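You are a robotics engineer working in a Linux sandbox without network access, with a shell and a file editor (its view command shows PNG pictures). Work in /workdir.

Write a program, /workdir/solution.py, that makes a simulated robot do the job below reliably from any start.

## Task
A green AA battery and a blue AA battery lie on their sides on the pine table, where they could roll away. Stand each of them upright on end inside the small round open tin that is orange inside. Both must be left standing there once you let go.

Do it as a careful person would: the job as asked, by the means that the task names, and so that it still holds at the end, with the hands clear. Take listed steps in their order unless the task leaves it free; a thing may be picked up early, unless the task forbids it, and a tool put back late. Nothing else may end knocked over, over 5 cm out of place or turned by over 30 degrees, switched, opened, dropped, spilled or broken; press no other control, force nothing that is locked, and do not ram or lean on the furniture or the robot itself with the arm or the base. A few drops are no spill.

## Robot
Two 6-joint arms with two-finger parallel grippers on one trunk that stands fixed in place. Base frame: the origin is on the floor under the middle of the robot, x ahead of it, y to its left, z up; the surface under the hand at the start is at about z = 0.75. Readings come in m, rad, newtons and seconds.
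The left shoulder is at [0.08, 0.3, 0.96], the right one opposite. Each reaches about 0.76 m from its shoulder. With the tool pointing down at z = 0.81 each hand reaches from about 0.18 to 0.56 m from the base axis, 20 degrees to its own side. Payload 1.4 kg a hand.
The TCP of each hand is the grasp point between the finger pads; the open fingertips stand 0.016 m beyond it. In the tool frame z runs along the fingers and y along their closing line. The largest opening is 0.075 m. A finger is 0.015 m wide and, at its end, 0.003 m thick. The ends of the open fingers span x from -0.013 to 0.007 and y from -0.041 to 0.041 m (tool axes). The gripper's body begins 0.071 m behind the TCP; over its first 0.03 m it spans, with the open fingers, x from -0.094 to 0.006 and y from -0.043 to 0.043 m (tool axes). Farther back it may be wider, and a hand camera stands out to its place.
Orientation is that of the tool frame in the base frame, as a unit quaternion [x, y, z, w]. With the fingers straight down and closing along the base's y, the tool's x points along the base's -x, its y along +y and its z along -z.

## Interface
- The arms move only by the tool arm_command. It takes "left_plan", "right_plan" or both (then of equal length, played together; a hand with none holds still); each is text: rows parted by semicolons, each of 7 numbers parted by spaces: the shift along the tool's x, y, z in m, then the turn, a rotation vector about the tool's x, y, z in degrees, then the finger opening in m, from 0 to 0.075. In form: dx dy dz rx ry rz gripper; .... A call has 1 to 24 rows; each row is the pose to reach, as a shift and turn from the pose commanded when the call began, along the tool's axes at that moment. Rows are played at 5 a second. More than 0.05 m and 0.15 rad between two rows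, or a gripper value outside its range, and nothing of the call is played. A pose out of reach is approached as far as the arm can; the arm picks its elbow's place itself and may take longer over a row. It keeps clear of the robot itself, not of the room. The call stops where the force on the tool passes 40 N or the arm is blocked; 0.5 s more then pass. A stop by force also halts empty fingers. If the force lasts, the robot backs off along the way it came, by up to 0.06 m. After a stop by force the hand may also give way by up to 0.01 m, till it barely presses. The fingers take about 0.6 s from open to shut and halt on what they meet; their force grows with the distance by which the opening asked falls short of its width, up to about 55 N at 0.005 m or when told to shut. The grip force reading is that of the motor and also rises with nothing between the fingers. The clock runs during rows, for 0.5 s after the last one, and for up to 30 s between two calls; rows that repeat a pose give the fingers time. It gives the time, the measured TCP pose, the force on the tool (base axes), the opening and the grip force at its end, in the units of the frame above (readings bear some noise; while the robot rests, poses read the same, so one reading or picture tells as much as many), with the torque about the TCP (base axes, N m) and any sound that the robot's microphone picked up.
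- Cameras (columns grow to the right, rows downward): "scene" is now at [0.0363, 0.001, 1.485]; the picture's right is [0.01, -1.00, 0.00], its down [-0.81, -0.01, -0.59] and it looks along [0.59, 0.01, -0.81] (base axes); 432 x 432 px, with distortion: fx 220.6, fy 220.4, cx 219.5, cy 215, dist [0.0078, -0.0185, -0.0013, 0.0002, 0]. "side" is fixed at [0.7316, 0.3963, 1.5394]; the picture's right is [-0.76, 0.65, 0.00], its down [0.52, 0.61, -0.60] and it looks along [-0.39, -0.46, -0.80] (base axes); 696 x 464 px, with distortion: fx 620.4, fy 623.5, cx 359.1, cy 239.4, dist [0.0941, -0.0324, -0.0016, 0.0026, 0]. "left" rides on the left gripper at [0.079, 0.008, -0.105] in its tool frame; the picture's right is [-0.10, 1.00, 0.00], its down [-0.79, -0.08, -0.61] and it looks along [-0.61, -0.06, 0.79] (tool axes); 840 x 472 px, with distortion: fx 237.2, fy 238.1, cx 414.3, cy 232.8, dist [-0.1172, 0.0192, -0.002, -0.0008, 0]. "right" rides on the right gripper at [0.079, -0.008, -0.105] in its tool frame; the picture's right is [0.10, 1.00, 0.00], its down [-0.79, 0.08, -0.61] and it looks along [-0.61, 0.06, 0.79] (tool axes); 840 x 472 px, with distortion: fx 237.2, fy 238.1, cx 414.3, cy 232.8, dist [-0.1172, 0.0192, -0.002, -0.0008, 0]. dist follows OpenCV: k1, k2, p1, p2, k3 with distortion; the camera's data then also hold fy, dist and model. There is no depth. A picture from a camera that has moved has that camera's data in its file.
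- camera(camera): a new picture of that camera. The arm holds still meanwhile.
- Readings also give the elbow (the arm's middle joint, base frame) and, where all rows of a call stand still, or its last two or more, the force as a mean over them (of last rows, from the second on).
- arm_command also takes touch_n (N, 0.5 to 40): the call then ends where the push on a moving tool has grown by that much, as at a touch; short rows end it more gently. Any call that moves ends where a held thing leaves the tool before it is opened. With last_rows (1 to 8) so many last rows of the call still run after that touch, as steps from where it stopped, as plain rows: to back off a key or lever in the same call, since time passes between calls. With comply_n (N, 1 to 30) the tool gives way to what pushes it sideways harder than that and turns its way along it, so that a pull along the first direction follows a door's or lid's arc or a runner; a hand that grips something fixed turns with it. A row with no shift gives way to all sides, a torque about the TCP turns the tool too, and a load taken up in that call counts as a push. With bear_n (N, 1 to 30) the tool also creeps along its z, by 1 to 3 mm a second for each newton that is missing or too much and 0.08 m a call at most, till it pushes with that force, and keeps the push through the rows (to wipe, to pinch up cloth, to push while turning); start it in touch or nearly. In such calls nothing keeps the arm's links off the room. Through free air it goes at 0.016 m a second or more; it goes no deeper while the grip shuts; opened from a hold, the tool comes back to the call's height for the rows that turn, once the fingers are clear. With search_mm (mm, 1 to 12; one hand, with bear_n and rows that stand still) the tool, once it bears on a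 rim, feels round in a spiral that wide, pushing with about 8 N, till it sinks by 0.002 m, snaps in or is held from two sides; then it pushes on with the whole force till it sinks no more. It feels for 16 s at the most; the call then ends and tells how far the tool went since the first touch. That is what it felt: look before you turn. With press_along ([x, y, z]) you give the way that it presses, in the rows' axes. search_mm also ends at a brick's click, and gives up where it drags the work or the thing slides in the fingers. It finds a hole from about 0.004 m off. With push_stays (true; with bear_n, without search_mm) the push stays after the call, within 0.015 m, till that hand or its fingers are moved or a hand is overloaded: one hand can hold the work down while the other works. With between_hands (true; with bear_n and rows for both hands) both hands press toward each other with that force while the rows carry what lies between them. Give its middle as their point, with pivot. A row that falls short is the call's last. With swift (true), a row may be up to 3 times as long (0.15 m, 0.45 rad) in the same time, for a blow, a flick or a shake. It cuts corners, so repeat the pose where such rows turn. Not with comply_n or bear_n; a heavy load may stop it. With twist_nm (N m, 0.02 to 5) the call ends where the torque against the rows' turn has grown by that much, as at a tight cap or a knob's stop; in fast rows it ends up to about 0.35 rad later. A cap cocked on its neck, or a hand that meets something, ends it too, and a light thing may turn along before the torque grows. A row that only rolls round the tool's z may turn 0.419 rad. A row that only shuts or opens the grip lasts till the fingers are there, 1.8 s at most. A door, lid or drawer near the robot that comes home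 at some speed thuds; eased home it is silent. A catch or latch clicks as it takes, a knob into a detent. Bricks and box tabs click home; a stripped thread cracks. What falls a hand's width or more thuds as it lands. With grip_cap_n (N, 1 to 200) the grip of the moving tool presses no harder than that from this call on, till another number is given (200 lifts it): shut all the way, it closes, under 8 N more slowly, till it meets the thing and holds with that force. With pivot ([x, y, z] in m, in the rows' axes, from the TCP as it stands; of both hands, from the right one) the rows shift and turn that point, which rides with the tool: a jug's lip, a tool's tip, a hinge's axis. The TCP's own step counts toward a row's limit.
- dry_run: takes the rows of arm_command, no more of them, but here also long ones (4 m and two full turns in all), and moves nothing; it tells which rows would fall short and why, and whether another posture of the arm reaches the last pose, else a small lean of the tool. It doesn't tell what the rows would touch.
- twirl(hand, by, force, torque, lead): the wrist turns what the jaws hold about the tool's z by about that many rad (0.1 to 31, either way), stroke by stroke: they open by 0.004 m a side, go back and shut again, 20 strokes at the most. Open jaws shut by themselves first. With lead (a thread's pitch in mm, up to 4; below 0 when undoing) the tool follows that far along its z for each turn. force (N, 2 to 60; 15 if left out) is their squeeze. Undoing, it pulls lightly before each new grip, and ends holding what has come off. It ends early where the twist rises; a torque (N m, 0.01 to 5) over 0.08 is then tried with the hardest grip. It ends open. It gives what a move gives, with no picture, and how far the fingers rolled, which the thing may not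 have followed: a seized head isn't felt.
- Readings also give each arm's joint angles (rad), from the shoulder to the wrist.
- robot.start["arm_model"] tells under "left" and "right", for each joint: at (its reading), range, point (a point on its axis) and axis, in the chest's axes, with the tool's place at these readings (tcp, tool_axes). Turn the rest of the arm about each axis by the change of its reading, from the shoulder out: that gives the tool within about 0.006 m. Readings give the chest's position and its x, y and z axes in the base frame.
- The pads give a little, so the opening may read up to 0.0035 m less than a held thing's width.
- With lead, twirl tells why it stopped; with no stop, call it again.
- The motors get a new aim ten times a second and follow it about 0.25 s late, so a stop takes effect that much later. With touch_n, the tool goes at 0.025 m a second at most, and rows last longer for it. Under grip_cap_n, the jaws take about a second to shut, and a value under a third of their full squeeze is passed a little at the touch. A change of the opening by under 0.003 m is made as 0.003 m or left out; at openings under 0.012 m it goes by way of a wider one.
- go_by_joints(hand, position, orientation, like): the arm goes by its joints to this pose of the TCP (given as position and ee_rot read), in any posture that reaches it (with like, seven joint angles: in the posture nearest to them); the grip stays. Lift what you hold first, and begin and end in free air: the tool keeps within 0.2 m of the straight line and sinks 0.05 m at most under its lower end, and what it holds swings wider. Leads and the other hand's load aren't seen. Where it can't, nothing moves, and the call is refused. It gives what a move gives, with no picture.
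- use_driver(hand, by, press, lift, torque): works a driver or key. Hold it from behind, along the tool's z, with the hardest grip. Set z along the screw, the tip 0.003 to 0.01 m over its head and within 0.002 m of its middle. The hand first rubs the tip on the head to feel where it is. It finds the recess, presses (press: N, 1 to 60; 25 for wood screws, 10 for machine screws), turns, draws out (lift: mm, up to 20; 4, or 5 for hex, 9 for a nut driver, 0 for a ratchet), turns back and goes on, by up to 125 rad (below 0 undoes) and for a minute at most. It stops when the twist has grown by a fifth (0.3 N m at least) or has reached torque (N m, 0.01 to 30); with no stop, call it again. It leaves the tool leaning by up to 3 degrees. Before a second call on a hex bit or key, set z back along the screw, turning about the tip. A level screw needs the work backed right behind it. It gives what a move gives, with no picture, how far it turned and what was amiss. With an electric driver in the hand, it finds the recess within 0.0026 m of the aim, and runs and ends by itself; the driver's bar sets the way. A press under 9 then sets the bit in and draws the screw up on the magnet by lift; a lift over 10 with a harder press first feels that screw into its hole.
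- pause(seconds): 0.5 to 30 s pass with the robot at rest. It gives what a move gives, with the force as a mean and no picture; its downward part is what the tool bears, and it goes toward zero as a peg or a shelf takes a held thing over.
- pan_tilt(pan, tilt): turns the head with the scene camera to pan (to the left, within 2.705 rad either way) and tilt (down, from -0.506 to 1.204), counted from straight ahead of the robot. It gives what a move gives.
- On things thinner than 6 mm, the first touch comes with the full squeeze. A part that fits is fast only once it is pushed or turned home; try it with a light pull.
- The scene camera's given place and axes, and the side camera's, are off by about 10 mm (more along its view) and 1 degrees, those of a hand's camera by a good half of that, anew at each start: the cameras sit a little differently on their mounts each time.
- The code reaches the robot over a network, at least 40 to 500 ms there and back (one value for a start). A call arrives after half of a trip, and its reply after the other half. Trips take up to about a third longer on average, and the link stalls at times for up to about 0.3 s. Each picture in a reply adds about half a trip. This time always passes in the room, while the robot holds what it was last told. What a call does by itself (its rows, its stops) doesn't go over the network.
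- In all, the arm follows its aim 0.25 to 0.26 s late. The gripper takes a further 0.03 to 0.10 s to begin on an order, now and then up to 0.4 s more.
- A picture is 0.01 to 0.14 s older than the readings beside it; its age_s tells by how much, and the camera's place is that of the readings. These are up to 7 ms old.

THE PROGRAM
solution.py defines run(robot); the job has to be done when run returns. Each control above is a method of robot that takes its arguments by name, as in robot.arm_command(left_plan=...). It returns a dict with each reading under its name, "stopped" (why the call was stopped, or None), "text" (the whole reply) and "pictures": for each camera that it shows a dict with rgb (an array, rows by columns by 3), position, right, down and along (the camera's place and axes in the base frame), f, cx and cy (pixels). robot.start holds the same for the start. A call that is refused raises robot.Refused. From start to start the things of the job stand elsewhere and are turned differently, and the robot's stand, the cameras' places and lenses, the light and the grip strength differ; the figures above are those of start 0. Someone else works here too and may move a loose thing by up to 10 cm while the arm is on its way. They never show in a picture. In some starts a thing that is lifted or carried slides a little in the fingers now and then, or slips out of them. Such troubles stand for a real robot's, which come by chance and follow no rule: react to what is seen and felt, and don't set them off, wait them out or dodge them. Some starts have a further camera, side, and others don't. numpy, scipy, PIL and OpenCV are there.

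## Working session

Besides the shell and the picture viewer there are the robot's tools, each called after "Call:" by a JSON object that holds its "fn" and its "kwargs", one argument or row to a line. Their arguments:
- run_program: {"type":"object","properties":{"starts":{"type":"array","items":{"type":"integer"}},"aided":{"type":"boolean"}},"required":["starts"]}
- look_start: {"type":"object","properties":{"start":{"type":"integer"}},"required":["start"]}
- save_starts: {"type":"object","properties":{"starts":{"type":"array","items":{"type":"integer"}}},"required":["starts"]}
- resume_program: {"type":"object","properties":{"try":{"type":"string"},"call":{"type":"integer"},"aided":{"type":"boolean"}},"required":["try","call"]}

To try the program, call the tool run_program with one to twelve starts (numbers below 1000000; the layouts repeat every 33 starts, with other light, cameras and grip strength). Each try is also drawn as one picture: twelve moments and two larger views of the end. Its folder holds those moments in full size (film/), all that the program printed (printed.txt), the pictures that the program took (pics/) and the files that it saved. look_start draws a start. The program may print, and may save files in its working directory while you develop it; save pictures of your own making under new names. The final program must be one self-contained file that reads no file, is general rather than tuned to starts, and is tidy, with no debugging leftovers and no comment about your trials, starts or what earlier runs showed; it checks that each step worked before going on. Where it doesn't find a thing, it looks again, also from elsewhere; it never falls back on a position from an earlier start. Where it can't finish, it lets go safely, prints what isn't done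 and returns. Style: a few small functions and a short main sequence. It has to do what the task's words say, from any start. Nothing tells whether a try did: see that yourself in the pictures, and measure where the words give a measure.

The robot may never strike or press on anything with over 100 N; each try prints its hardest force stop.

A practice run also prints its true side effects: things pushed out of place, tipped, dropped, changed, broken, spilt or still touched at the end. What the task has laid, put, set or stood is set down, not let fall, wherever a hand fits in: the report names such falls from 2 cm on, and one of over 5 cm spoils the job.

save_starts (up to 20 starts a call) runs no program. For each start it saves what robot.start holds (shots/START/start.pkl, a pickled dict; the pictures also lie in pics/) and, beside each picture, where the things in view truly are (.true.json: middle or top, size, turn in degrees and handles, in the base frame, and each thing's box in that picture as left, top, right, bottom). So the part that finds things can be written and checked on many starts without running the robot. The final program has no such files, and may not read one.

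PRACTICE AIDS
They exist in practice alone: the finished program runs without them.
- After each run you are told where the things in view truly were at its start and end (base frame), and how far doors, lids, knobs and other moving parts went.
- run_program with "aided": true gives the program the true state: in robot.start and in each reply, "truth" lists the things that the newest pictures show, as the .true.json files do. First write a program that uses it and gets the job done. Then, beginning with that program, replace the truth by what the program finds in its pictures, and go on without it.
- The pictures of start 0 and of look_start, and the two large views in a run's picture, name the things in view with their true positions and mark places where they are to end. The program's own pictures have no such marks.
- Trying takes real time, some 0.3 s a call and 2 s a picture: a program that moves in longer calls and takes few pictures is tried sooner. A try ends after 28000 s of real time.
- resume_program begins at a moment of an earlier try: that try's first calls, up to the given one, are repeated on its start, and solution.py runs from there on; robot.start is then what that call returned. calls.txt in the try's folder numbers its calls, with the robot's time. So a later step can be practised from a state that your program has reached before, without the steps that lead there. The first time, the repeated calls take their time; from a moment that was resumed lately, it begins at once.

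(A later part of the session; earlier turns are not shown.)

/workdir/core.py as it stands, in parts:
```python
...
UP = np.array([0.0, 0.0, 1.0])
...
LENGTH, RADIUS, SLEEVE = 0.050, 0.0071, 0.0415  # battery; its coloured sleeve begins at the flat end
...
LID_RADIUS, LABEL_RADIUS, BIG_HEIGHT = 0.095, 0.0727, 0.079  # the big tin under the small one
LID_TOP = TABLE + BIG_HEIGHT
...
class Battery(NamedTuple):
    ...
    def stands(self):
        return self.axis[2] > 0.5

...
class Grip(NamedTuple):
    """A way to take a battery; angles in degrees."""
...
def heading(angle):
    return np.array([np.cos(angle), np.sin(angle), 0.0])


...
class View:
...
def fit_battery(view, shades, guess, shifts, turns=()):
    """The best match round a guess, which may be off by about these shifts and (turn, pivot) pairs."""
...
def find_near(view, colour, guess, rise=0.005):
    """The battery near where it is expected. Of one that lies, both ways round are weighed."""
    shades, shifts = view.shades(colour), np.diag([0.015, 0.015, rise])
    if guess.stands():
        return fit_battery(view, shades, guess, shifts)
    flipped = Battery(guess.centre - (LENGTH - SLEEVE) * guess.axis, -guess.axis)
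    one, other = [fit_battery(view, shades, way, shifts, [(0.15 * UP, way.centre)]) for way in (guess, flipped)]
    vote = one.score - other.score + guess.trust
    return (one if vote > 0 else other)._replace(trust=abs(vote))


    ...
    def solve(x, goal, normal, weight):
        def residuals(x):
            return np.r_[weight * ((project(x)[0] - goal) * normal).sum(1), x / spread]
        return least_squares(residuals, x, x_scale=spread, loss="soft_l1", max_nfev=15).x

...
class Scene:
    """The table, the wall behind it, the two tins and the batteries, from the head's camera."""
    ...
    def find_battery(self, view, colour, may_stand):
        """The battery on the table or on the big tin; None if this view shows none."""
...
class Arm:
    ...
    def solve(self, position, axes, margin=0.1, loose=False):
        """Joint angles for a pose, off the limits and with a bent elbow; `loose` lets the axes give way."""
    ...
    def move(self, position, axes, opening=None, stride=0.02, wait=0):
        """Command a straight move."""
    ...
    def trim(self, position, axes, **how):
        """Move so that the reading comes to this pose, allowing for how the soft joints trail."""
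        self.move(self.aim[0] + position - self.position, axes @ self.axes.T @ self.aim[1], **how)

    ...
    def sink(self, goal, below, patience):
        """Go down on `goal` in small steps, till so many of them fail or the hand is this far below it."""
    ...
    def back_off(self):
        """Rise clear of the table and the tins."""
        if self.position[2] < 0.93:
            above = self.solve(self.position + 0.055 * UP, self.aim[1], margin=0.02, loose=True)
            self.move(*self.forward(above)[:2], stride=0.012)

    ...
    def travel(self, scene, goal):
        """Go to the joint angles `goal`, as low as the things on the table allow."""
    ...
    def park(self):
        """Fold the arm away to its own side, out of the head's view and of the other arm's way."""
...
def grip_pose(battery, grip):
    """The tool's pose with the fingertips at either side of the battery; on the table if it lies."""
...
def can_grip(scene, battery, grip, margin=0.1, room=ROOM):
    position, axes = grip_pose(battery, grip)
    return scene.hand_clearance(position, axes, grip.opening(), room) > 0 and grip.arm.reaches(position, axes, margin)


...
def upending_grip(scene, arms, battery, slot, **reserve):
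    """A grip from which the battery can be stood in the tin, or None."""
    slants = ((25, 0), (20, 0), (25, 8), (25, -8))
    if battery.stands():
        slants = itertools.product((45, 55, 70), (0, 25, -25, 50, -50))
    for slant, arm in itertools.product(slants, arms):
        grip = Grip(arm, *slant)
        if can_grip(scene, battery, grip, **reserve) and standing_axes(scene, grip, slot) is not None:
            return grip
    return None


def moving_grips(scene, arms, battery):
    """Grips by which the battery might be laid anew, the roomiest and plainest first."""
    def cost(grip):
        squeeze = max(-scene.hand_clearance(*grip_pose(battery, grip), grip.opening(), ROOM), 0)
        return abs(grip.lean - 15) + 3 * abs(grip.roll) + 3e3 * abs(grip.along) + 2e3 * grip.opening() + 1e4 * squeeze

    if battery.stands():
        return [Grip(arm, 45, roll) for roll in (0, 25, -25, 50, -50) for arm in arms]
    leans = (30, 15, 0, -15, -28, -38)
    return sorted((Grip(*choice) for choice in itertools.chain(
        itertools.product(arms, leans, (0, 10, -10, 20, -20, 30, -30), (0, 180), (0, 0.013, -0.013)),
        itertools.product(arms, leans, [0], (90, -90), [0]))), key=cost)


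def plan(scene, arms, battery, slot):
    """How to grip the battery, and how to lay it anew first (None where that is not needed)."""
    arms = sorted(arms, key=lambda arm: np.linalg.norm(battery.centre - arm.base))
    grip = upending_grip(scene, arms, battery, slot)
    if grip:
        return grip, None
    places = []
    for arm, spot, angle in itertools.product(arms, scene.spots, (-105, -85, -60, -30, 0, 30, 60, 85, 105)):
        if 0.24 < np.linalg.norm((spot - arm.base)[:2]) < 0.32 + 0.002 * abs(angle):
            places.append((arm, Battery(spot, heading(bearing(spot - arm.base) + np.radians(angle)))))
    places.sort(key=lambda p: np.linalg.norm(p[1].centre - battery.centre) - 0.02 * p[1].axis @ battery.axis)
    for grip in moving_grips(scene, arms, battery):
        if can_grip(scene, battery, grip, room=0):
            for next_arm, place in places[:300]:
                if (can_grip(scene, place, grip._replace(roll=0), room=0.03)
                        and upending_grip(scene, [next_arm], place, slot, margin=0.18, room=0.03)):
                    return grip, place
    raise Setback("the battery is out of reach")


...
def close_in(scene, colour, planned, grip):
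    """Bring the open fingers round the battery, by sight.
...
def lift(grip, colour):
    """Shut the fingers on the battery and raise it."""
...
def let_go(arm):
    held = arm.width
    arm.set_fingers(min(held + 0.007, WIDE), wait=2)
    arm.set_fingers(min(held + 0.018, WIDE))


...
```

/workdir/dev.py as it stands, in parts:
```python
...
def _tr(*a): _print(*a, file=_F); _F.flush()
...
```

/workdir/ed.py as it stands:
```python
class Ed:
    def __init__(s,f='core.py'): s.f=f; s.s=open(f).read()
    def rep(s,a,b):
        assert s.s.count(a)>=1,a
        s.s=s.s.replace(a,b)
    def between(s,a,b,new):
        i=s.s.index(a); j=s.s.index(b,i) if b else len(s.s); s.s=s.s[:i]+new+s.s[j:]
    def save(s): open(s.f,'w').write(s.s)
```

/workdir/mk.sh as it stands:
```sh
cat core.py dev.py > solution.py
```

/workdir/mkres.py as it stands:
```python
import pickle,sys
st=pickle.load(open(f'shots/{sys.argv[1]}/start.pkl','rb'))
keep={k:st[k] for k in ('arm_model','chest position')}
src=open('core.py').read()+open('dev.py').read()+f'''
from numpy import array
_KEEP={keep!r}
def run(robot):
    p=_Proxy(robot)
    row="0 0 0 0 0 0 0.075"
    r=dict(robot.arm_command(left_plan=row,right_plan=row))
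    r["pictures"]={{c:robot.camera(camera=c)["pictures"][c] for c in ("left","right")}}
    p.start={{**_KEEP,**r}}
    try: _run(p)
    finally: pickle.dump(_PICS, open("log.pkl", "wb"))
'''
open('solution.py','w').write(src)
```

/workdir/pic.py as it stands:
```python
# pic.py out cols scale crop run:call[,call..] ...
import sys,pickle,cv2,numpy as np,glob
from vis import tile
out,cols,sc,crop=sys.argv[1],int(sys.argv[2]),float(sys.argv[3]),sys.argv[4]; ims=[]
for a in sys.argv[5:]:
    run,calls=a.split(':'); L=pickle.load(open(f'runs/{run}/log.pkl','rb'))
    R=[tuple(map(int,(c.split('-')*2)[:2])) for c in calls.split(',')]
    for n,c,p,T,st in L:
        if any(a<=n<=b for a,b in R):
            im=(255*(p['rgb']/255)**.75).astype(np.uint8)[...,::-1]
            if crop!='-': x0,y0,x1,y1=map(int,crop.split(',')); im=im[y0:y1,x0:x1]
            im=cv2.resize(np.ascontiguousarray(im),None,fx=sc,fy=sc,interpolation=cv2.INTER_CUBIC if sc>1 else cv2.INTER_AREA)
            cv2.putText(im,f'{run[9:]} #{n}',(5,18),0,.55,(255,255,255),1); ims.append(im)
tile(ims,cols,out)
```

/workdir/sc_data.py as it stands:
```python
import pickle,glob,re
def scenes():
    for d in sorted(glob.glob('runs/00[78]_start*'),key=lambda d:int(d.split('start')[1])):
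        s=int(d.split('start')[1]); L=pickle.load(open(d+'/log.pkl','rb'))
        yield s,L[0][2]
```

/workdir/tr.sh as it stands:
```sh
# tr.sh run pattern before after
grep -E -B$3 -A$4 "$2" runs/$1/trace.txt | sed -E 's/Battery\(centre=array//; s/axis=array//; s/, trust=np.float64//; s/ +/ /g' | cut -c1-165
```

```bash
cd /workdir && head -60 runs/017_start14/trace.txt | sed -E 's/Battery\(centre=array//; s/axis=array//; s/, trust=np.float64//; s/ +/ /g' | cut -c1-170; grep -E "^(battery|plan|seen)" runs/017_start14/trace.txt | sed -E 's/Battery\(centre=array//; s/axis=array//; s/np.float(32|64)//g; s/ +/ /g' | sed -n 4,24p | cut -c1-170
```

```text
mount [-0.0055 0.0002 0.0197] 0.4219
mount [-0.0064 0.0101 0.0072] 0.2969
 #2 pic scene [[0.509, 0.077, 0.775] y-80.0 t90] [[0.488, -0.454, 0.757] y6.0 t0]
scene [ 0.565 -0.14 0.829] [ 0.55 -0.1433 0.829 ] [ 1. -0.0067 0. ] 0.8137 385
 #3 l t65.5 [0.1357 0.5079 0.9895] lag [-0.1 0. 0. ] [0. 0. 0.2] F[1.2, 0.5, -0.4] w0.0748 
travel left 0.028
 #4 l t66.8 [0.3611 0.4923 0.9566] lag [-0.7 -1. 1.1] [ 0.1 -0.3 0.1] F[-5.3, -3.9, -3.2] w0.0748 
 #5 l t68.0 [0.5412 0.2577 0.9418] lag [-2.6 -2. 2.5] [-0.4 0.1 0.3] F[-4.1, 0.7, -0.9] w0.0748 
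 #6 l t69.3 [ 0.4944 -0.0971 0.962 ] lag [-3.6 -0.7 2.9] [-0.3 0.1 -0.2] F[-7.5, 6.6, -1.8] w0.0748 
 #7 l t70.2 [ 0.4981 -0.0984 0.9483] lag [ 0.1 -2. 9.3] [-0.7 -0.2 0. ] F[-1.0, 0.4, 2.3] w0.0748 
 #8 pic left [[0.509, 0.077, 0.775] y-80.0 t90] [[0.488, -0.454, 0.757] y6.0 t0]
mount [0.0054 0.0032 0.0004] 0.5469
tin [-0.0301 -0.0048 0.0136 -0.0843 -0.0034 0.0042 -0.0019] 0.6607 0.78
upright green 0.3628327 -0.33582008 [ 0.0023 0.0165 -0.0005]
upright blue 0.37680158 -0.4 [-0.0178 0.006 -0.002 ]
travel left 0.028
 #9 l t71.8 [0.4518 0.0574 0.9171] lag [ 0.7 -1.1 -3.8] [ 0. 0.4 -0.3] F[6.2, -3.0, 0.5] w0.0748 
 #10 l t72.9 [0.3398 0.1919 0.9481] lag [ 0.2 -0.2 -1.9] [ 0.1 0.6 -0.1] F[6.2, -3.4, 1.9] w0.0748 
 #11 pic left [[0.509, 0.077, 0.775] y-80.0 t90] [[0.488, -0.454, 0.757] y6.0 t0]
mount [0.0046 0.0046 0.0037] 1.0
battery green ([0.5344, 0.0654, 0.775 ]), ([0., 0., 1.]), trust=0.0, score=np.float32(1.521157))
plan right (45, 0, 0, 0.008) None
 #12 l t74.3 [0.3386 0.1933 0.9829] lag [-0.5 1.7 -5.3] [0.4 0.6 0.1] F[-1.6, 0.3, -2.9] w0.0748 
 #13 l t75.6 [0.2974 0.4087 0.9885] lag [ 1.5 1. -1.2] [ 0.2 0.3 -0.6] F[-0.3, -0.9, -1.0] w0.0748 
 #14 l t76.9 [0.1352 0.5089 0.9892] lag [ 0.3 2.3 -0.8] [ 0. 0.2 -0.4] F[2.4, 3.9, 2.0] w0.0748 
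 #15 r t78.1 [ 0.1343 -0.5072 0.9898] lag [0. 0. 0.] [0. 0. 0.] F[0.8, 0.3, 0.0] w0.038 
travel right 0.08
 #16 r t79.4 [ 0.3559 -0.499 0.9513] lag [-1.6 1.4 0.8] [ 0.1 -0.4 -0.5] F[-4.8, 4.3, -2.1] w0.038 
 #17 r t80.6 [ 0.5477 -0.2777 0.9891] lag [1.2 2.1 2.5] [ 0.2 -0.8 -0.1] F[-5.7, 0.3, -2.6] w0.038 
 #18 r t81.8 [0.5201 0.0765 0.9273] lag [-4.5 4.3 6.6] [ 0.6 -0.1 0.2] F[-7.0, -4.3, -0.7] w0.038 
 #19 r t82.7 [0.5256 0.0734 0.8677] lag [0.9 1.2 7. ] [ 0.4 -0.5 -0.1] F[0.6, 0.2, 2.0] w0.038 
 #20 pic right [[0.509, 0.077, 0.775] y-80.0 t90] [[0.488, -0.454, 0.757] y6.0 t0]
mount [ 0.0033 -0.0002 -0.0053] 0.8906
seen ([0.4965, 0.0783, 0.7709]), ([0., 0., 1.]), trust=0.0, score=np.float32(0.53481376)) 0.6494
PRINT Setback: the green battery is not where it was
 #21 r t84.8 [0.5244 0.0725 0.9107] lag [ -1.2 -0.9 -12. ] [-0.8 1.1 -0.1] F[-0.3, -1.0, -1.7] w0.038 
 #22 r t85.9 [0.5246 0.0713 1.0008] lag [ 0.4 -1.1 10.1] [ 0.8 -1. -0. ] F[-9.5, -8.3, -5.1] w0.038 
 #23 r t87.3 [ 0.4665 -0.4161 0.9952] lag [ 2.1 -2.2 -1.4] [-0.5 0.1 0.3] F[6.6, -2.3, 1.5] w0.038 
 #24 r t88.8 [ 0.1347 -0.5097 0.9902] lag [-0.2 -2.9 0.2] [-0.2 0.5 0.6] F[2.0, -4.0, 2.6] w0.038 
 #26 pic scene [[0.509, 0.077, 0.775] y-80.0 t90] [[0.488, -0.454, 0.757] y6.0 t0]
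scene [ 0.56 -0.14 0.829] [ 0.5456 -0.1411 0.829 ] [ 1. -0.0068 0. ] 0.812 380
 #27 l t91.0 [0.1352 0.5085 0.9891] lag [ 0.3 1.9 -0.9] [-0.1 0.1 -0.2] F[1.6, 2.2, 0.8] w0.0748 
travel left 0.028
 #28 l t92.2 [0.3589 0.492 0.9558] lag [-1.5 -0.6 0.8] [ 0.1 -0.3 0.3] F[-5.6, -2.4, -3.7] w0.0748 
 #29 l t93.5 [0.5389 0.2575 0.9415] lag [-1.6 -2.1 2.5] [-0.3 -0.2 0.2] F[-3.9, -0.5, 0.4] w0.0748 
 #30 l t94.7 [ 0.4905 -0.0942 0.9627] lag [-3.2 -0.2 3.6] [-0.3 -0.1 0.1] F[-1.8, 0.2, 0.9] w0.0748 
 #31 l t95.6 [ 0.4946 -0.0952 0.9485] lag [ 0.9 -1.2 9.5] [-0.5 -0.2 0.4] F[0.4, -0.6, 3.2] w0.0748 
 #32 pic left [[0.509, 0.077, 0.775] y-80.0 t90] [[0.488, -0.454, 0.757] y6.0 t0]
tin [-0.0302 -0.0109 0.0196 -0.0853 -0.0034 0.0047 0.0004] 0.625 0.78
upright green 0.32784596 -0.23460263 [ 0.003 0.0086 -0.0005]
upright blue 0.36047706 -0.4 [-0.0147 0.0091 -0.0024]
travel left 0.028
 #33 l t97.2 [0.4504 0.0588 0.9175] lag [ 1.5 -1.2 -3.4] [ 0.3 0.3 -0. ] F[7.5, -4.3, 1.0] w0.0748 
 #34 l t98.2 [0.3402 0.1921 0.9485] lag [ 0.7 0.3 -1.5] [ 0.3 0.3 -0.3] F[2.8, -2.3, -0.9] w0.0748 
 #35 pic left [[0.509, 0.077, 0.775] y-80.0 t90] [[0.488, -0.454, 0.757] y6.0 t0]
battery green ([0.5341, 0.0661, 0.775 ]), ([0., 0., 1.]), trust=0.0, score=np.float32(1.5255637))
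plan right (45, 0, 0, 0.008) None
 #36 l t99.6 [0.3385 0.1923 0.9859] lag [-1.4 0.6 -2.8] [ 0.2 0.5 -0.2] F[-5.1, 2.1, -4.6] w0.0748 
 #37 l t100.9 [0.2983 0.4096 0.9903] lag [ 2.2 2.2 -0.9] [ 0.4 0.2 -0.6] F[5.8, 2.5, 1.1] w0.0748 
 #38 l t102.3 [0.1353 0.5094 0.9893] lag [ 0.4 2.8 -0.7] [ 0.3 0.4 -0.5] F[1.6, 2.9, -0.7] w0.0748 
battery green ([0.5341, 0.0661, 0.775 ]), ([0., 0., 1.]), trust=0.0, score=(1.5255637))
plan right (45, 0, 0, 0.008) None
seen ([0.4957, 0.0751, 0.7728]), ([0., 0., 1.]), trust=0.0, score=(0.51984435)) 0.6409
battery green ([0.5343, 0.0656, 0.775 ]), ([0., 0., 1.]), trust=0.0, score=(1.5063561))
plan right (45, 0, 0, 0.008) None
seen ([0.4967, 0.0782, 0.7713]), ([0., 0., 1.]), trust=0.0, score=(0.5388776)) 0.655
battery green ([0.5337, 0.0662, 0.775 ]), ([0., 0., 1.]), trust=0.0, score=(1.5103554))
plan right (45, 0, 0, 0.008) None
seen ([0.4967, 0.0774, 0.7716]), ([0., 0., 1.]), trust=0.0, score=(0.49661386)) 0.644
battery green ([0.5338, 0.0664, 0.775 ]), ([0., 0., 1.]), trust=0.0, score=(1.4785347))
plan right (45, 0, 0, 0.008) None
seen ([0.4962, 0.0763, 0.7728]), ([0., 0., 1.]), trust=0.0, score=(0.51030624)) 0.6528
battery green ([0.533 , 0.0658, 0.775 ]), ([0., 0., 1.]), trust=0.0, score=(1.4499933))
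plan right (45, 0, 0, 0.008) None
seen ([0.4944, 0.0758, 0.7737]), ([0., 0., 1.]), trust=0.0, score=(0.51624894)) 0.6485
battery green ([0.5332, 0.067 , 0.775 ]), ([0., 0., 1.]), trust=0.0, score=(1.4913162))
plan right (45, 0, 0, 0.008) None
seen ([0.4981, 0.0787, 0.7696]), ([0., 0., 1.]), trust=0.0, score=(0.5384338)) 0.6511
battery green ([0.5328, 0.0661, 0.775 ]), ([0., 0., 1.]), trust=0.0, score=(1.4946228))
plan right (45, 0, 0, 0.008) None
seen ([0.4976, 0.0804, 0.7695]), ([0., 0., 1.]), trust=0.0, score=(0.49693823)) 0.6487
```

```bash
cd /workdir && python3 pic.py v/a.png 1 1.2 - 017_start14:11,20
```

```text
(no output)
```

View /workdir/v/a.png

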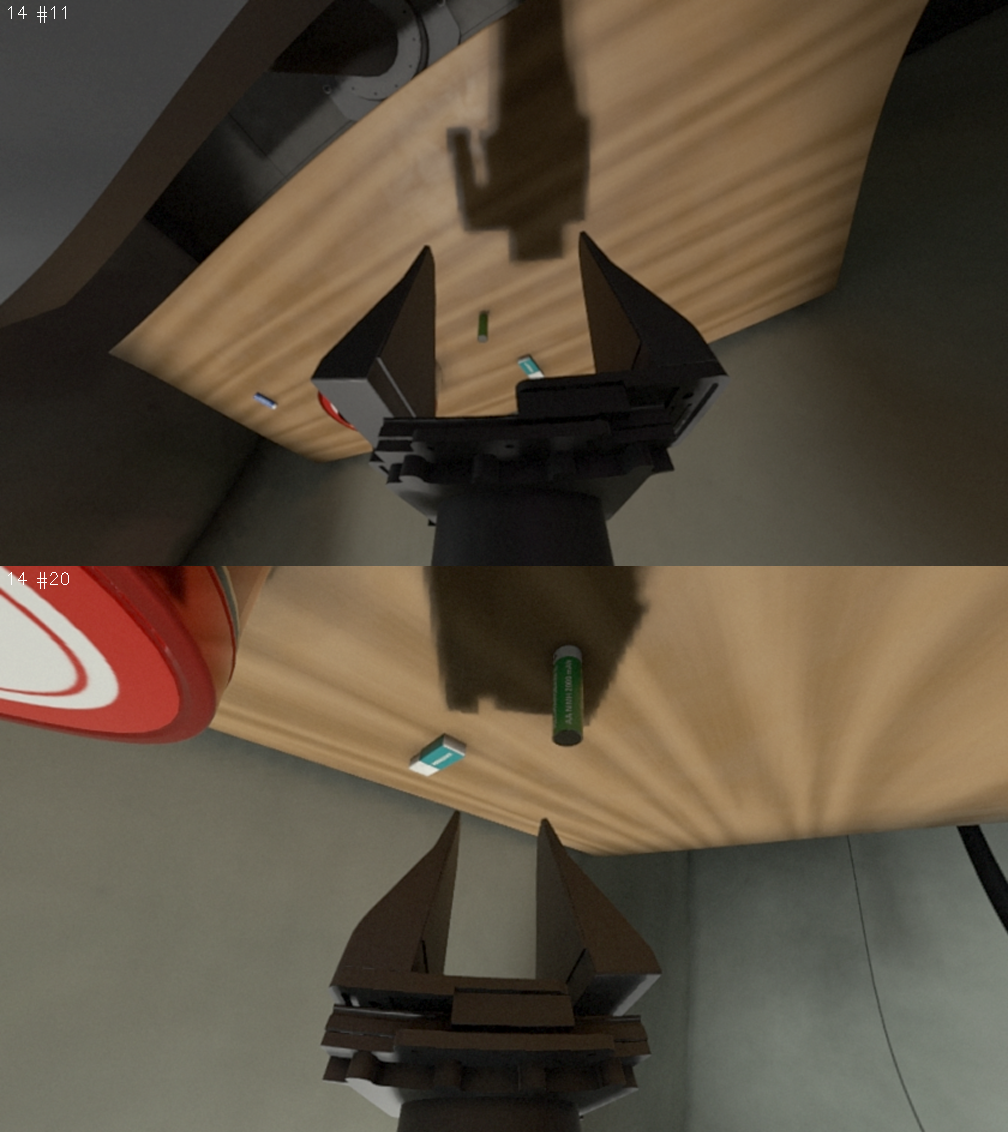

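```bash
cd /workdir && cat > e3.py <<'EOF'
from ed import Ed
e=Ed()
e.rep("return self.axis[2] > 0.5","return abs(self.axis[2]) > 0.5")
e.rep('''    """The battery near where it is expected. Of one that lies, both ways round are weighed."""
    shades, shifts = view.shades(colour), np.diag([0.015, 0.015, rise])
    if guess.stands():
        return fit_battery(view, shades, guess, shifts)
    flipped = Battery(guess.centre - (LENGTH - SLEEVE) * guess.axis, -guess.axis)
''','''    """The battery near where it is expected; both ways round are weighed."""
    shades, shifts = view.shades(colour), np.diag([0.015, 0.015, rise])
    flipped = Battery(guess.centre - (LENGTH - SLEEVE) * guess.axis * [1, 1, 0], -guess.axis)
''')
e.rep('''    """A grip from which the battery can be stood in the tin, or None."""
    slants = ((25, 0), (20, 0), (25, 8), (25, -8))
    if battery.stands():
        slants = itertools.product((45, 55, 70), (0, 25, -25, 50, -50))
    for slant, arm in itertools.product(slants, arms):
''','''    """A grip from which the lying battery can be stood in the tin, or None."""
    for slant, arm in itertools.product(((25, 0), (20, 0), (25, 8), (25, -8)), arms):
''')
e.rep('''        return [Grip(arm, 45, roll) for roll in (0, 25, -25, 50, -50) for arm in arms]
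''','''        yaw, along = (0, 0.006) if battery.axis[2] > 0 else (180, -0.006)
        return [Grip(arm, 38, roll, yaw, along) for roll in (0, 20, -20, 40, -40, 60, -60) for arm in arms]
''')
e.rep('''    grip = upending_grip(scene, arms, battery, slot)
    if grip:
        return grip, None
''','''    if not battery.stands() and (grip := upending_grip(scene, arms, battery, slot)):
        return grip, None
''')
e.save()
EOF
python3 e3.py; export OMP_NUM_THREADS=1; python3 t_plan.py up | cut -d'|' -f2-
```

```text
 g 12mm 3d l(38, 0, 0, 0.006) mv0.07 0.0s | b 8mm 2d r(38, 0, 0, 0.006) mv0.09 0.0s
 g 17mm 3d l(38, 0, 0, 0.006) mv0.07 0.0s | b 11mm 1d r(38, 0, 0, 0.006) mv0.08 0.0s
 g 10mm 5d l(38, 0, 0, 0.006) mv0.07 0.0s | b 14mm 1d r(38, -40, 0, 0.006) mv0.07 0.1s
 g 11mm 3d l(38, 0, 0, 0.006) mv0.08 0.0s | b 13mm 179d r(38, 0, 0, 0.006) mv0.07 0.0s
 g 13mm 1d r(38, 0, 0, 0.006) mv0.07 0.0s | b 13mm 1d l(38, 0, 0, 0.006) mv0.14 0.5s
 g 7mm 3d l(38, 0, 0, 0.006) mv0.07 0.0s | b 7mm 3d r(38, 0, 0, 0.006) mv0.07 0.0s
 g 13mm 2d r(38, 0, 0, 0.006) mv0.07 0.0s | b 19mm 2d r(38, 0, 0, 0.006) mv0.08 0.0s
 g 10mm 2d l(38, 0, 0, 0.006) mv0.07 0.0s | b 3mm 3d r(38, 0, 0, 0.006) mv0.07 0.0s
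 g 33mm 1d l(38, 0, 0, 0.006) mv0.05 0.0s | b 31mm 3d r(38, 0, 0, 0.006) mv0.07 0.0s
 g 11mm 1d r(38, 0, 0, 0.006) mv0.14 0.6s | b 17mm 0d r(38, 0, 0, 0.006) mv0.07 0.0s
 g 3mm 2d l(38, 0, 0, 0.006) mv0.09 0.0s | b 9mm 0d r(38, 20, 0, 0.006) mv0.08 1.2s
 g 2mm 10d l(38, 0, 0, 0.006) mv0.08 0.0s | b 6mm 5d r(38, 0, 0, 0.006) mv0.09 0.0s
 g 19mm 4d r(38, 0, 0, 0.006) mv0.21 0.3s | b 15mm 0d r(38, 0, 0, 0.006) mv0.06 0.0s
 g 19mm 2d l(38, 0, 0, 0.006) mv0.07 0.0s | b 5mm 3d r(38, 0, 0, 0.006) mv0.07 0.0s
 g 28mm 2d l(38, 0, 0, 0.006) mv0.05 0.0s | b 29mm 4d r(38, 0, 0, 0.006) mv0.05 0.0s
 g 6mm 9d l(38, 0, 0, 0.006) mv0.07 0.1s | b 7mm 2d r(38, 0, 0, 0.006) mv0.08 0.0s
 g 14mm 1d l(38, 0, 0, 0.006) mv0.08 0.0s | b 7mm 2d r(38, 0, 0, 0.006) mv0.10 0.0s
 g 26mm 1d l(38, 0, 0, 0.006) mv0.11 0.0s | b 27mm 0d l(38, 20, 0, 0.006) mv0.33 1.3s
 g 26mm 4d l(38, 0, 0, 0.006) mv0.07 0.0s | b 21mm 3d r(38, 0, 0, 0.006) mv0.07 0.0s
 g 7mm 3d r(38, 0, 0, 0.006) mv0.07 0.0s | b 4mm 3d r(38, 0, 0, 0.006) mv0.07 0.0s
 g 6mm 3d l(38, -40, 0, 0.006) mv0.07 0.9s | b 18mm 2d r(38, 0, 0, 0.006) mv0.07 0.0s
 g 10mm 1d l(38, 0, 0, 0.006) mv0.08 0.0s | b 7mm 6d r(38, 0, 0, 0.006) mv0.07 0.0s
 g 17mm 3d l(38, 0, 0, 0.006) mv0.07 0.0s | b 16mm 3d r(38, 0, 0, 0.006) mv0.09 0.0s
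 g 24mm 3d l(38, 0, 0, 0.006) mv0.06 0.0s | b 25mm 1d r(38, 0, 0, 0.006) mv0.07 0.0s
```

```bash
cd /workdir && python3 mkres.py 14
```

```text
(no output)
```

Call:
{"fn": "resume_program", "kwargs": {
  "try": "012_start14",
  "call": 69,
  "aided": true
}}

```text
start 14: the program ran to its end; ended at 294 s after 263 calls; force stops 0; side effects: none; picture: runs/018_start14/film.png
truly, at the start (base frame, m): rechargeable aa battery middle [0.526, 0.153, 0.757], turned -49.0 degrees; round pick tin middle [0.52, -0.135, 0.84], turned 0.0 degrees; rechargeable aa battery middle [0.488, -0.454, 0.757], turned 6.0 degrees; lid middle [0.54, -0.135, 0.82], turned 0.0 degrees; tin of toffees middle [0.54, -0.135, 0.788], turned 0.0 degrees; pick tin lid middle [0.7, -0.315, 0.753], turned 0.0 degrees; eraser middle [0.65, 0.085, 0.756], turned 0.0 degrees
truly, at the end (base frame, m): rechargeable aa battery middle [0.537, -0.144, 0.858], turned -21.0 degrees; round pick tin middle [0.52, -0.135, 0.84], turned 0.0 degrees; rechargeable aa battery middle [0.509, -0.13, 0.858], turned -174.0 degrees
Setback: stopped (left hand): the held thing left the tool; the commanded pose is now the measured one
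The green battery stands in the tin.
The blue battery stands in the tin.
```

```bash
cd /workdir && grep -E "^(battery|plan|seen|PRINT)|pic (right|left)| w0.01" runs/018_start14/trace.txt | sed -E 's/Battery\(centre=array//; s/axis=array//; s/np.float(32|64)//g; s/ +/ /g; s/\] \[\[0.488.*//; s/lag.*w0/w0/' | sed -n 1,50p | cut -c1-150
```

```text
 #8 pic left [[0.509, 0.077, 0.775] y-80.0 t90
 #11 pic left [[0.509, 0.077, 0.775] y-80.0 t90
battery green ([0.5337, 0.0654, 0.775 ]), ([0., 0., 1.]), trust=(0.39567995), score=(1.4265282))
plan left (38, 0, 0, 0.006) ([0.48 , 0.06 , 0.7571]), ([-0.7036, -0.7106, 0. ]), trust=0.0, score=0.0)
 #15 pic left [[0.509, 0.077, 0.775] y-80.0 t90
seen ([0.5125, 0.0597, 0.7904]), ([0., 0., 1.]), trust=(0.12441766), score=(1.1776826)) 0.542
 #17 pic left [[0.509, 0.077, 0.775] y-80.0 t90
seen ([0.507 , 0.0648, 0.787 ]), ([ 0., 0., -1.]), trust=(0.028607368), score=(1.2697371)) 0.3792
plan left (38, 0, 180, -0.006) ([0.48 , 0.06 , 0.7571]), ([0.5695, 0.822 , 0. ]), trust=0.0, score=0.0)
 #21 pic left [[0.509, 0.077, 0.775] y-80.0 t90
seen ([0.5113, 0.0652, 0.7844]), ([ 0., 0., -1.]), trust=(0.5031032), score=(1.421656)) -0.5133
 #23 pic left [[0.509, 0.077, 0.775] y-80.0 t90
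seen ([0.5075, 0.0648, 0.7867]), ([ 0., 0., -1.]), trust=(0.6777876), score=(1.3034129)) -0.4224
 #25 pic left [[0.509, 0.077, 0.775] y-80.0 t90
seen ([0.5062, 0.0654, 0.7862]), ([ 0., 0., -1.]), trust=(0.8338061), score=(1.220769)) -0.3636
 #30 pic left [[0.509, 0.077, 0.775] y-80.0 t90
seen ([0.5047, 0.0678, 0.786 ]), ([ 0., 0., -1.]), trust=(0.8903621), score=(1.1046855)) -0.1524
 #31 l t89.1 [0.4951 0.0715 0.8002] w0.013 
 #32 l t90.3 [0.4919 0.074 0.8361] w0.013 
 #33 l t91.5 [0.4851 0.0677 0.8338] w0.013 
 #34 l t92.8 [0.4679 0.0463 0.8932] w0.013 
 #35 l t93.7 [0.4693 0.043 0.8162] w0.013 
 #36 l t94.5 [0.469 0.0435 0.8004] w0.013 
 #37 l t95.3 [0.4691 0.0461 0.7801] w0.013 
 #38 l t96.2 [0.4698 0.0462 0.7776] w0.013 
 #39 l t97.0 [0.4714 0.044 0.7761] w0.013 
 #40 l t97.8 [0.4716 0.0437 0.7756] w0.013 
plan left (20, 0, 0, 0.008) None
 #50 pic left [[0.492, 0.056, 0.757] y53.0 t103
seen ([0.4958, 0.0528, 0.7654]), ([0.5563, 0.831 , 0. ]), trust=(0.18908453), score=(1.4547678)) -0.0549
plan left (25, -8, 0, 0.008) None
 #54 pic left [[0.492, 0.056, 0.757] y53.0 t103
seen ([0.4961, 0.0532, 0.7654]), ([0.5591, 0.8291, 0. ]), trust=(0.50772893), score=(1.5968846)) 0.0031
 #56 pic left [[0.492, 0.056, 0.757] y53.0 t103
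seen ([0.4946, 0.0529, 0.7659]), ([0.5684, 0.8228, 0. ]), trust=(0.81634164), score=(1.5910943)) 0.0012
 #58 pic left [[0.492, 0.056, 0.757] y53.0 t103
seen ([0.4929, 0.0516, 0.7649]), ([0.558 , 0.8299, 0. ]), trust=(1.1014948), score=(1.5676546)) -0.0024
 #68 pic left [[0.492, 0.056, 0.757] y53.0 t103
seen ([0.4935, 0.0512, 0.7608]), ([0.5649, 0.8252, 0. ]), trust=(1.3992016), score=(1.5749007)) -0.0271
 #69 l t123.5 [0.4988 0.0676 0.7712] w0.013 
 #70 l t124.9 [0.4952 0.0692 0.8065] w0.013 
PRINT Setback: stopped (left hand): the held thing left the tool; the commanded pose is now the measured one
battery green ([0.5066, 0.1212, 0.7571]), ([-0.2887, 0.9574, 0. ]), trust=(0.20234823), score=(1.1419888))
plan left (0, 0, 180, 0) ([0.45 , 0.18 , 0.7571]), ([0.0362, 0.9993, 0. ]), trust=0.0, score=0.0)
 #82 pic left [[0.482, 0.117, 0.757] y110.0 t159
seen ([0.4831, 0.1152, 0.7656]), ([-0.4328, 0.9015, 0. ]), trust=(0.8293978), score=(1.4145918)) 0.4277
 #84 pic left [[0.482, 0.117, 0.757] y110.0 t159
seen ([0.4791, 0.1136, 0.7687]), ([-0.3645, 0.9312, 0. ]), trust=(1.4104898), score=(1.3131133)) 0.4882
 #86 pic left [[0.482, 0.117, 0.757] y110.0 t159
seen ([0.4775, 0.1138, 0.7681]), ([-0.3799, 0.925 , 0. ]), trust=(1.972373), score=(1.3277657)) 0.4876
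```

```bash
cd /workdir && cat > dev_near.py <<'EOF'
_attempt = attempt; _first = [True]
def attempt(robot, arms, colour, standing, count):
    if _first[0]:
        _first[0] = False
        for arm in arms: arm.park()
        sc = Scene(robot, 1.0)
        T = {t["name"]: t for t in robot.start["truth"]}
        rng = np.random.default_rng(int(abs(T["round pick tin"]["centre"][1]) * 1e3))
        lid = np.r_[T["round pick tin"]["centre"][:2], 0] + (sc.lid - sc.tin)
        bat = sc.find_battery(sc.view, "green", False)
        for k in range(40):
            b, rel = rng.choice([95, 115, 135, 160, 180]), rng.choice([85, 90, 95, 270, 60, 120])
            c = lid + heading(np.radians(b)) * (LID_RADIUS + RADIUS * abs(np.sin(np.radians(rel))) + .025 * abs(np.cos(np.radians(rel))) + .016) + .7571 * UP
            tgt = Battery(c, heading(np.radians(b + rel)))
            keep = sc.lid, sc.tin; sc.tin = sc.tin + (lid - sc.lid) * [1, 1, 0]; sc.lid = np.r_[lid[:2], LID_TOP]
            G = [g for g in moving_grips(sc, arms, tgt)[:150] if can_grip(sc, tgt, g, room=0.003) and can_grip(sc, bat, g._replace(roll=0))][:1]
            if G: break
            sc.lid, sc.tin = keep
        g = G[0]; _tr("SETUP", b, rel, g.arm.name, g[1:], tgt); arm = g.arm
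        for _ in range(3):
            e = close_in(sc, "green", bat, g._replace(roll=0))
            if not e: break
            arm.back_off(); bat = e
        lift(g, "green")
        position, axes = grip_pose(tgt, g)
        arm.travel(sc, arm.solve(position + 0.045 * UP, axes, loose=True))
        arm.move(position + 0.025 * UP, axes); arm.trim(position + 0.014 * UP, axes); arm.sink(position, 0.025, patience=2)
        let_go(arm); arm.back_off(); _tr("SETUP done")
    return _attempt(robot, arms, colour, standing, count)
EOF
cat core.py dev.py dev_near.py > solution.py
```

```text
(no output)
```

Call:
{"fn": "run_program", "kwargs": {
  "starts": [1,3,5,13,17,21],
  "aided": true
}}

```text
start 1: the program ran to its end; ended at 164 s after 185 calls; force stops 0; side effects: none; picture: runs/019_start1/film.png
truly, at the start (base frame, m): rechargeable aa battery middle [0.456, 0.312, 0.757], turned -45.0 degrees; round pick tin middle [0.52, 0.073, 0.84], turned 0.0 degrees; rechargeable aa battery middle [0.515, -0.135, 0.757], turned -97.0 degrees; lid middle [0.54, 0.073, 0.82], turned 0.0 degrees; eraser middle [0.65, 0.293, 0.756], turned 0.0 degrees; tin of toffees middle [0.54, 0.073, 0.788], turned 0.0 degrees; pick tin lid middle [0.7, -0.107, 0.753], turned 0.0 degrees
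truly, at the end (base frame, m): rechargeable aa battery middle [0.537, 0.077, 0.858], turned -170.0 degrees; round pick tin middle [0.52, 0.073, 0.84], turned 0.0 degrees; rechargeable aa battery middle [0.507, 0.076, 0.858], turned -153.0 degrees
The green battery stands in the tin.
The blue battery stands in the tin.

start 3: the program ran to its end; ended at 272 s after 256 calls; force stops 0; side effects: none; picture: runs/019_start3/film.png
truly, at the start (base frame, m): rechargeable aa battery middle [0.455, 0.209, 0.757], turned 3.0 degrees; round pick tin middle [0.541, -0.02, 0.84], turned 0.0 degrees; rechargeable aa battery middle [0.537, -0.246, 0.757], turned -153.0 degrees; eraser middle [0.671, 0.2, 0.756], turned 0.0 degrees; lid middle [0.561, -0.02, 0.82], turned 0.0 degrees; tin of toffees middle [0.561, -0.02, 0.788], turned 0.0 degrees; pick tin lid middle [0.721, -0.2, 0.753], turned 0.0 degrees
truly, at the end (base frame, m): rechargeable aa battery middle [0.563, -0.02, 0.858], turned 74.0 degrees; round pick tin middle [0.541, -0.02, 0.84], turned 0.0 degrees; rechargeable aa battery middle [0.531, -0.018, 0.858], turned -140.0 degrees
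Setback: the fingers missed the green battery
The green battery stands in the tin.
The blue battery stands in the tin.

start 5: the program ran to its end; ended at 174 s after 176 calls; force stops 0; side effects: none; picture: runs/019_start5/film.png
truly, at the start (base frame, m): rechargeable aa battery middle [0.406, 0.129, 0.757], turned 79.0 degrees; round pick tin middle [0.52, -0.15, 0.84], turned 0.0 degrees; rechargeable aa battery middle [0.366, -0.446, 0.757], turned 88.0 degrees; lid middle [0.54, -0.15, 0.82], turned 0.0 degrees; tin of toffees middle [0.54, -0.15, 0.788], turned 0.0 degrees; pick tin lid middle [0.7, -0.33, 0.753], turned 0.0 degrees; eraser middle [0.65, 0.07, 0.756], turned 0.0 degrees
truly, at the end (base frame, m): rechargeable aa battery middle [0.538, -0.159, 0.858], turned 40.0 degrees; round pick tin middle [0.52, -0.15, 0.84], turned 0.0 degrees; rechargeable aa battery middle [0.505, -0.147, 0.858], turned 174.0 degrees
The green battery stands in the tin.
The blue battery stands in the tin.

start 13: the program ran to its end; ended at 165 s after 174 calls; force stops 0; side effects: none; picture: runs/019_start13/film.png
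truly, at the start (base frame, m): rechargeable aa battery middle [0.498, 0.388, 0.757], turned -11.0 degrees; round pick tin middle [0.52, 0.117, 0.84], turned 0.0 degrees; rechargeable aa battery middle [0.425, -0.162, 0.757], turned 125.0 degrees; lid middle [0.54, 0.117, 0.82], turned 0.0 degrees; tin of toffees middle [0.54, 0.117, 0.788], turned 0.0 degrees; eraser middle [0.65, 0.337, 0.756], turned 0.0 degrees; pick tin lid middle [0.7, -0.063, 0.753], turned 0.0 degrees
truly, at the end (base frame, m): rechargeable aa battery middle [0.535, 0.122, 0.858], turned 133.0 degrees; round pick tin middle [0.52, 0.117, 0.84], turned 0.0 degrees; rechargeable aa battery middle [0.509, 0.121, 0.858], turned -170.0 degrees
The green battery stands in the tin.
The blue battery stands in the tin.

start 17: the program ran to its end; ended at 244 s after 219 calls; force stops 0; side effects: none; picture: runs/019_start17/film.png
truly, at the start (base frame, m): rechargeable aa battery middle [0.582, 0.146, 0.757], turned -58.0 degrees; round pick tin middle [0.57, -0.066, 0.84], turned 0.0 degrees; rechargeable aa battery middle [0.612, -0.283, 0.757], turned -6.0 degrees; lid middle [0.59, -0.066, 0.82], turned 0.0 degrees; tin of toffees middle [0.59, -0.066, 0.788], turned 0.0 degrees; eraser middle [0.7, 0.154, 0.756], turned 0.0 degrees; pick tin lid middle [0.75, -0.246, 0.753], turned 0.0 degrees
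truly, at the end (base frame, m): rechargeable aa battery middle [0.586, -0.065, 0.858], turned 99.0 degrees; round pick tin middle [0.57, -0.066, 0.84], turned 0.0 degrees; rechargeable aa battery middle [0.558, -0.059, 0.858], turned -172.0 degrees
Setback: the blue battery is not where it was
The green battery stands in the tin.
The blue battery stands in the tin.

start 21: the program ran to its end; ended at 142 s after 145 calls; force stops 0; side effects: none; picture: runs/019_start21/film.png
truly, at the start (base frame, m): rechargeable aa battery middle [0.47, 0.262, 0.757], turned 156.0 degrees; round pick tin middle [0.636, 0.08, 0.84], turned 0.0 degrees; rechargeable aa battery middle [0.495, -0.237, 0.757], turned -44.0 degrees; lid middle [0.656, 0.08, 0.82], turned 0.0 degrees; tin of toffees middle [0.656, 0.08, 0.788], turned 0.0 degrees; eraser middle [0.766, 0.3, 0.756], turned 0.0 degrees
truly, at the end (base frame, m): rechargeable aa battery middle [0.654, 0.08, 0.858], turned 156.0 degrees; round pick tin middle [0.636, 0.08, 0.84], turned 0.0 degrees; rechargeable aa battery middle [0.625, 0.081, 0.858], turned -158.0 degrees
Setback: the green battery is not where it was
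The green battery stands in the tin.
The blue battery stands in the tin.
```

```bash
cd /workdir && for s in 1 3 5 13 17 21; do echo "== $s"; grep -E "^(SETUP|plan|PRINT Set)|pic scene" runs/019_start$s/trace.txt | sed -E 's/Battery\(centre=array//; s/axis=array//; s/, trust.*//; s/ +/ /g' | cut -c1-120 | head -9; done; sh tr.sh 019_start3 "missed" 22 1
```

```text
== 1
 #10 pic scene [[0.456, 0.312, 0.757] y-45.0 t0] [[0.515, -0.135, 0.757] y-97.0 t0]
SETUP 180 95 left (-28, 0, 90, 0) ([0.4162, 0.073 , 0.7571]), ([ 0.0872, -0.9962, 0. ])
SETUP done
 #49 pic scene [[0.416, 0.071, 0.757] y-83.0 t0] [[0.515, -0.135, 0.757] y-97.0 t0]
plan left (-38, 0, 90, 0) ([0.36 , 0. , 0.7571]), ([ 0.4999, -0.8661, 0. ])
plan right (25, 0, 0, 0.008) None
 #140 pic scene [[0.537, 0.077, 0.858] y-134.0 t90] [[0.515, -0.135, 0.757] y-97.0 t0]
plan right (25, 0, 0, 0.008) None
== 3
 #10 pic scene [[0.455, 0.209, 0.757] y3.0 t0] [[0.537, -0.246, 0.757] y-153.0 t0]
SETUP 180 90 left (15, 30, 0, 0) ([ 0.4389, -0.022 , 0.7571]), ([-0., -1., 0.])
SETUP done
 #52 pic scene [[0.434, -0.036, 0.757] y-88.0 t26] [[0.537, -0.246, 0.757] y-153.0 t0]
plan left (15, 30, 0, 0) ([0.39 , 0.06 , 0.7571]), ([-0.7772, -0.6292, 0. ])
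PRINT Setback: the fingers missed the green battery
 #79 pic scene [[0.451, -0.028, 0.757] y-56.0 t46] [[0.537, -0.246, 0.757] y-153.0 t0]
plan right (30, -10, 180, -0.013) ([ 0.39 , -0.09 , 0.7571]), ([ 0.6084, -0.7936, 0. ])
plan right (25, 0, 0, 0.008) None
== 5
 #10 pic scene [[0.406, 0.129, 0.757] y79.0 t0] [[0.366, -0.446, 0.757] y88.0 t0]
SETUP 135 85 left (15, 30, 0, 0) ([ 0.4485, -0.06 , 0.7571]), ([-0.766 , -0.6428, 0. ])
SETUP done
 #51 pic scene [[0.462, -0.057, 0.757] y-144.0 t103] [[0.366, -0.446, 0.757] y88.0 t0]
plan right (30, 0, -90, 0) ([0.42 , 0. , 0.7571]), ([-0.8175, -0.576 , 0. ])
plan left (25, 0, 0, 0.008) None
 #132 pic scene [[0.538, -0.159, 0.858] y28.0 t90] [[0.366, -0.446, 0.757] y88.0 t0]
plan right (25, 0, 0, 0.008) None
== 13
 #10 pic scene [[0.498, 0.388, 0.757] y-11.0 t0] [[0.425, -0.162, 0.757] y125.0 t0]
SETUP 95 270 left (15, 0, 90, 0) ([0.5272, 0.2347, 0.7571]), ([0.9962, 0.0872, 0. ])
SETUP done
 #49 pic scene [[0.528, 0.239, 0.757] y8.0 t0] [[0.425, -0.162, 0.757] y125.0 t0]
plan left (30, 0, 90, 0) ([0.42 , 0.27 , 0.7571]), ([0.9046, 0.4263, 0. ])
plan left (20, 0, 0, 0.008) None
 #128 pic scene [[0.535, 0.122, 0.858] y114.0 t90] [[0.425, -0.162, 0.757] y125.0 t0]
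plan right (25, 0, 0, 0.008) None
== 17
 #10 pic scene [[0.582, 0.146, 0.757] y-58.0 t0] [[0.612, -0.283, 0.757] y-6.0 t0]
SETUP 180 120 left (-28, 20, 0, 0) ([ 0.4541, -0.0641, 0.7571]), ([ 0.5 , -0.866, 0. ])
SETUP done
 #49 pic scene [[0.474, -0.064, 0.757] y-62.0 t80] [[0.612, -0.283, 0.757] y-6.0 t0]
plan right (30, 0, 180, -0.013) ([ 0.42 , -0.12 , 0.7571]), ([ 0.5235, -0.852 , 0. ])
plan right (25, 0, 0, 0.008) None
 #135 pic scene [[0.586, -0.065, 0.858] y73.0 t90] [[0.612, -0.283, 0.757] y-6.0 t0]
plan right (-28, 0, 0, 0) ([ 0.54 , -0.36 , 0.7571]), ([-0.0371, -0.9993, 0. ])
PRINT Setback: the blue battery is not where it was
== 21
 #10 pic scene [[0.47, 0.262, 0.757] y156.0 t0] [[0.495, -0.237, 0.757] y-44.0 t0]
SETUP 180 60 left (-28, -20, 180, 0) ([0.5201, 0.08 , 0.7571]), ([-0.5 , -0.866, 0. ])
PRINT Setback: the green battery is not where it was
 #22 pic scene [[0.469, 0.21, 0.757] y-127.0 t5] [[0.495, -0.237, 0.757] y-44.0 t0]
plan left (25, 0, 0, 0.008) None
 #68 pic scene [[0.654, 0.08, 0.858] y141.0 t90] [[0.495, -0.237, 0.757] y-44.0 t0]
plan right (30, 0, 180, 0) ([ 0.51 , -0.3 , 0.7571]), ([ 0.0869, -0.9962, 0. ])
plan right (25, 0, 0, 0.008) None
 #56 l t63.7 [ 0.3976 -0.0444 0.9032] lag [-4.1 -4.6 2.9] [-1.3 0.4 -0.1] F[-7.5, 11.3, -1.0] w0.0378 
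 #57 l t64.7 [ 0.4004 -0.0414 0.8838] lag [-1.3 -1.6 3.5] [-0.4 -0. -0. ] F[-5.6, 9.3, -0.8] w0.0378 
 #58 pic left [[0.434, -0.036, 0.757] y-88.0 t26] [[0.537, -0.246, 0.757] y-153.0 t0]
seen ([ 0.4293, -0.0194, 0.7568]), ([ 0.0225, -0.9997, 0. ]), trust=np.float32(0.57642), score=np.float32(1.5709925)) -0.175
 #59 l t66.7 [ 0.4101 -0.028 0.8219] lag [-1.2 -2.9 5.3] [-0.7 -0.2 -0.2] F[-6.4, 10.0, 1.4] w0.0378 
 #60 pic left [[0.434, -0.036, 0.757] y-88.0 t26] [[0.537, -0.246, 0.757] y-153.0 t0]
seen ([ 0.4328, -0.0207, 0.7557]), ([ 0.0383, -0.9993, 0. ]), trust=np.float32(0.98849684), score=np.float32(1.6181542)) -0.2243
 #61 l t68.2 [ 0.4172 -0.0252 0.7967] lag [-1.5 -0.5 3.1] [ 0.1 0.3 -0.3] F[-6.5, 10.9, 1.7] w0.0378 
 #62 pic left [[0.434, -0.036, 0.757] y-88.0 t26] [[0.537, -0.246, 0.757] y-153.0 t0]
seen ([ 0.4346, -0.0213, 0.7551]), ([ 0.0382, -0.9993, 0. ]), trust=np.float32(1.4782279), score=np.float32(1.6761839)) -0.2656
 #63 l t69.7 [ 0.4221 -0.0303 0.788 ] lag [-1.3 -2.7 5.7] [-0.8 -0.3 -0.3] F[2.0, -4.8, -0.1] w0.0378 
 #64 l t70.6 [ 0.4233 -0.0305 0.7849] lag [-0.1 -2.9 6.6] [-1. -0.4 -0.2] F[-2.3, 3.3, 1.4] w0.0378 
 #65 l t71.5 [ 0.4234 -0.0305 0.7814] lag [-0.5 -4.3 7.1] [-1. -0.5 -0.1] F[-0.4, -0.2, 1.6] w0.0378 
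 #66 l t72.4 [ 0.4245 -0.0292 0.7772] lag [ 0.2 -4.3 6.9] [-1.2 -0.5 -0.1] F[0.2, -0.9, 1.5] w0.0378 
 #67 l t73.3 [ 0.4247 -0.0293 0.7726] lag [ 0.5 -5.1 6.3] [-1.2 -0.5 -0.1] F[0.9, -0.2, 1.3] w0.0378 
 #68 l t74.2 [ 0.4248 -0.0292 0.7719] lag [ 0.8 -5.8 9.6] [-1. -0.5 -0.1] F[0.1, -3.4, 3.6] w0.0378 
 #69 l t75.2 [ 0.4248 -0.0292 0.7716] lag [ 0.8 -5.8 13.3] [-0.9 -0.7 -0.4] F[-1.2, -1.7, 5.2] w0.0378 
 #70 l t76.1 [ 0.4247 -0.0293 0.7715] lag [ 0.7 -5.9 17.2] [-0.9 -0.7 -0.4] F[-2.4, -0.5, 4.6] w0.0378 
 #71 pic left [[0.434, -0.036, 0.757] y-88.0 t26] [[0.537, -0.246, 0.757] y-153.0 t0]
seen ([ 0.437 , -0.0224, 0.7522]), ([ 0.0031, -1. , 0. ]), trust=np.float32(1.8737118), score=np.float32(1.4981083)) -0.3039
 #72 l t77.7 [ 0.4272 -0.0292 0.7688] lag [ 3.2 -5.8 14.5] [-0.7 -1.7 -0.3] F[-2.0, 1.9, 2.7] w0.0 
 #73 l t79.0 [ 0.4319 -0.0291 0.7716] lag [ 7.9 -5.7 17.3] [-0.4 -2.9 -0.4] F[-0.6, -0.4, 4.7] w0.0378 
PRINT Setback: the fingers missed the green battery
 #74 l t81.2 [ 0.4298 -0.0286 0.8188] lag [-2.1 0.5 -7.8] [0.9 0.3 0.1] F[5.0, -9.7, -2.4] w0.0381 
```

```bash
cd /workdir && cat > e4.py <<'EOF'
from ed import Ed
e=Ed()
e.rep("return abs(grip.lean - 15) + 3 * abs(grip.roll) + 3e3","return abs(grip.lean - 15) + grip.roll ** 2 / 4 + 3e3")
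e.save()
EOF
python3 e4.py; cp core.py core_020.py; sh mk.sh
```

```text
(no output)
```

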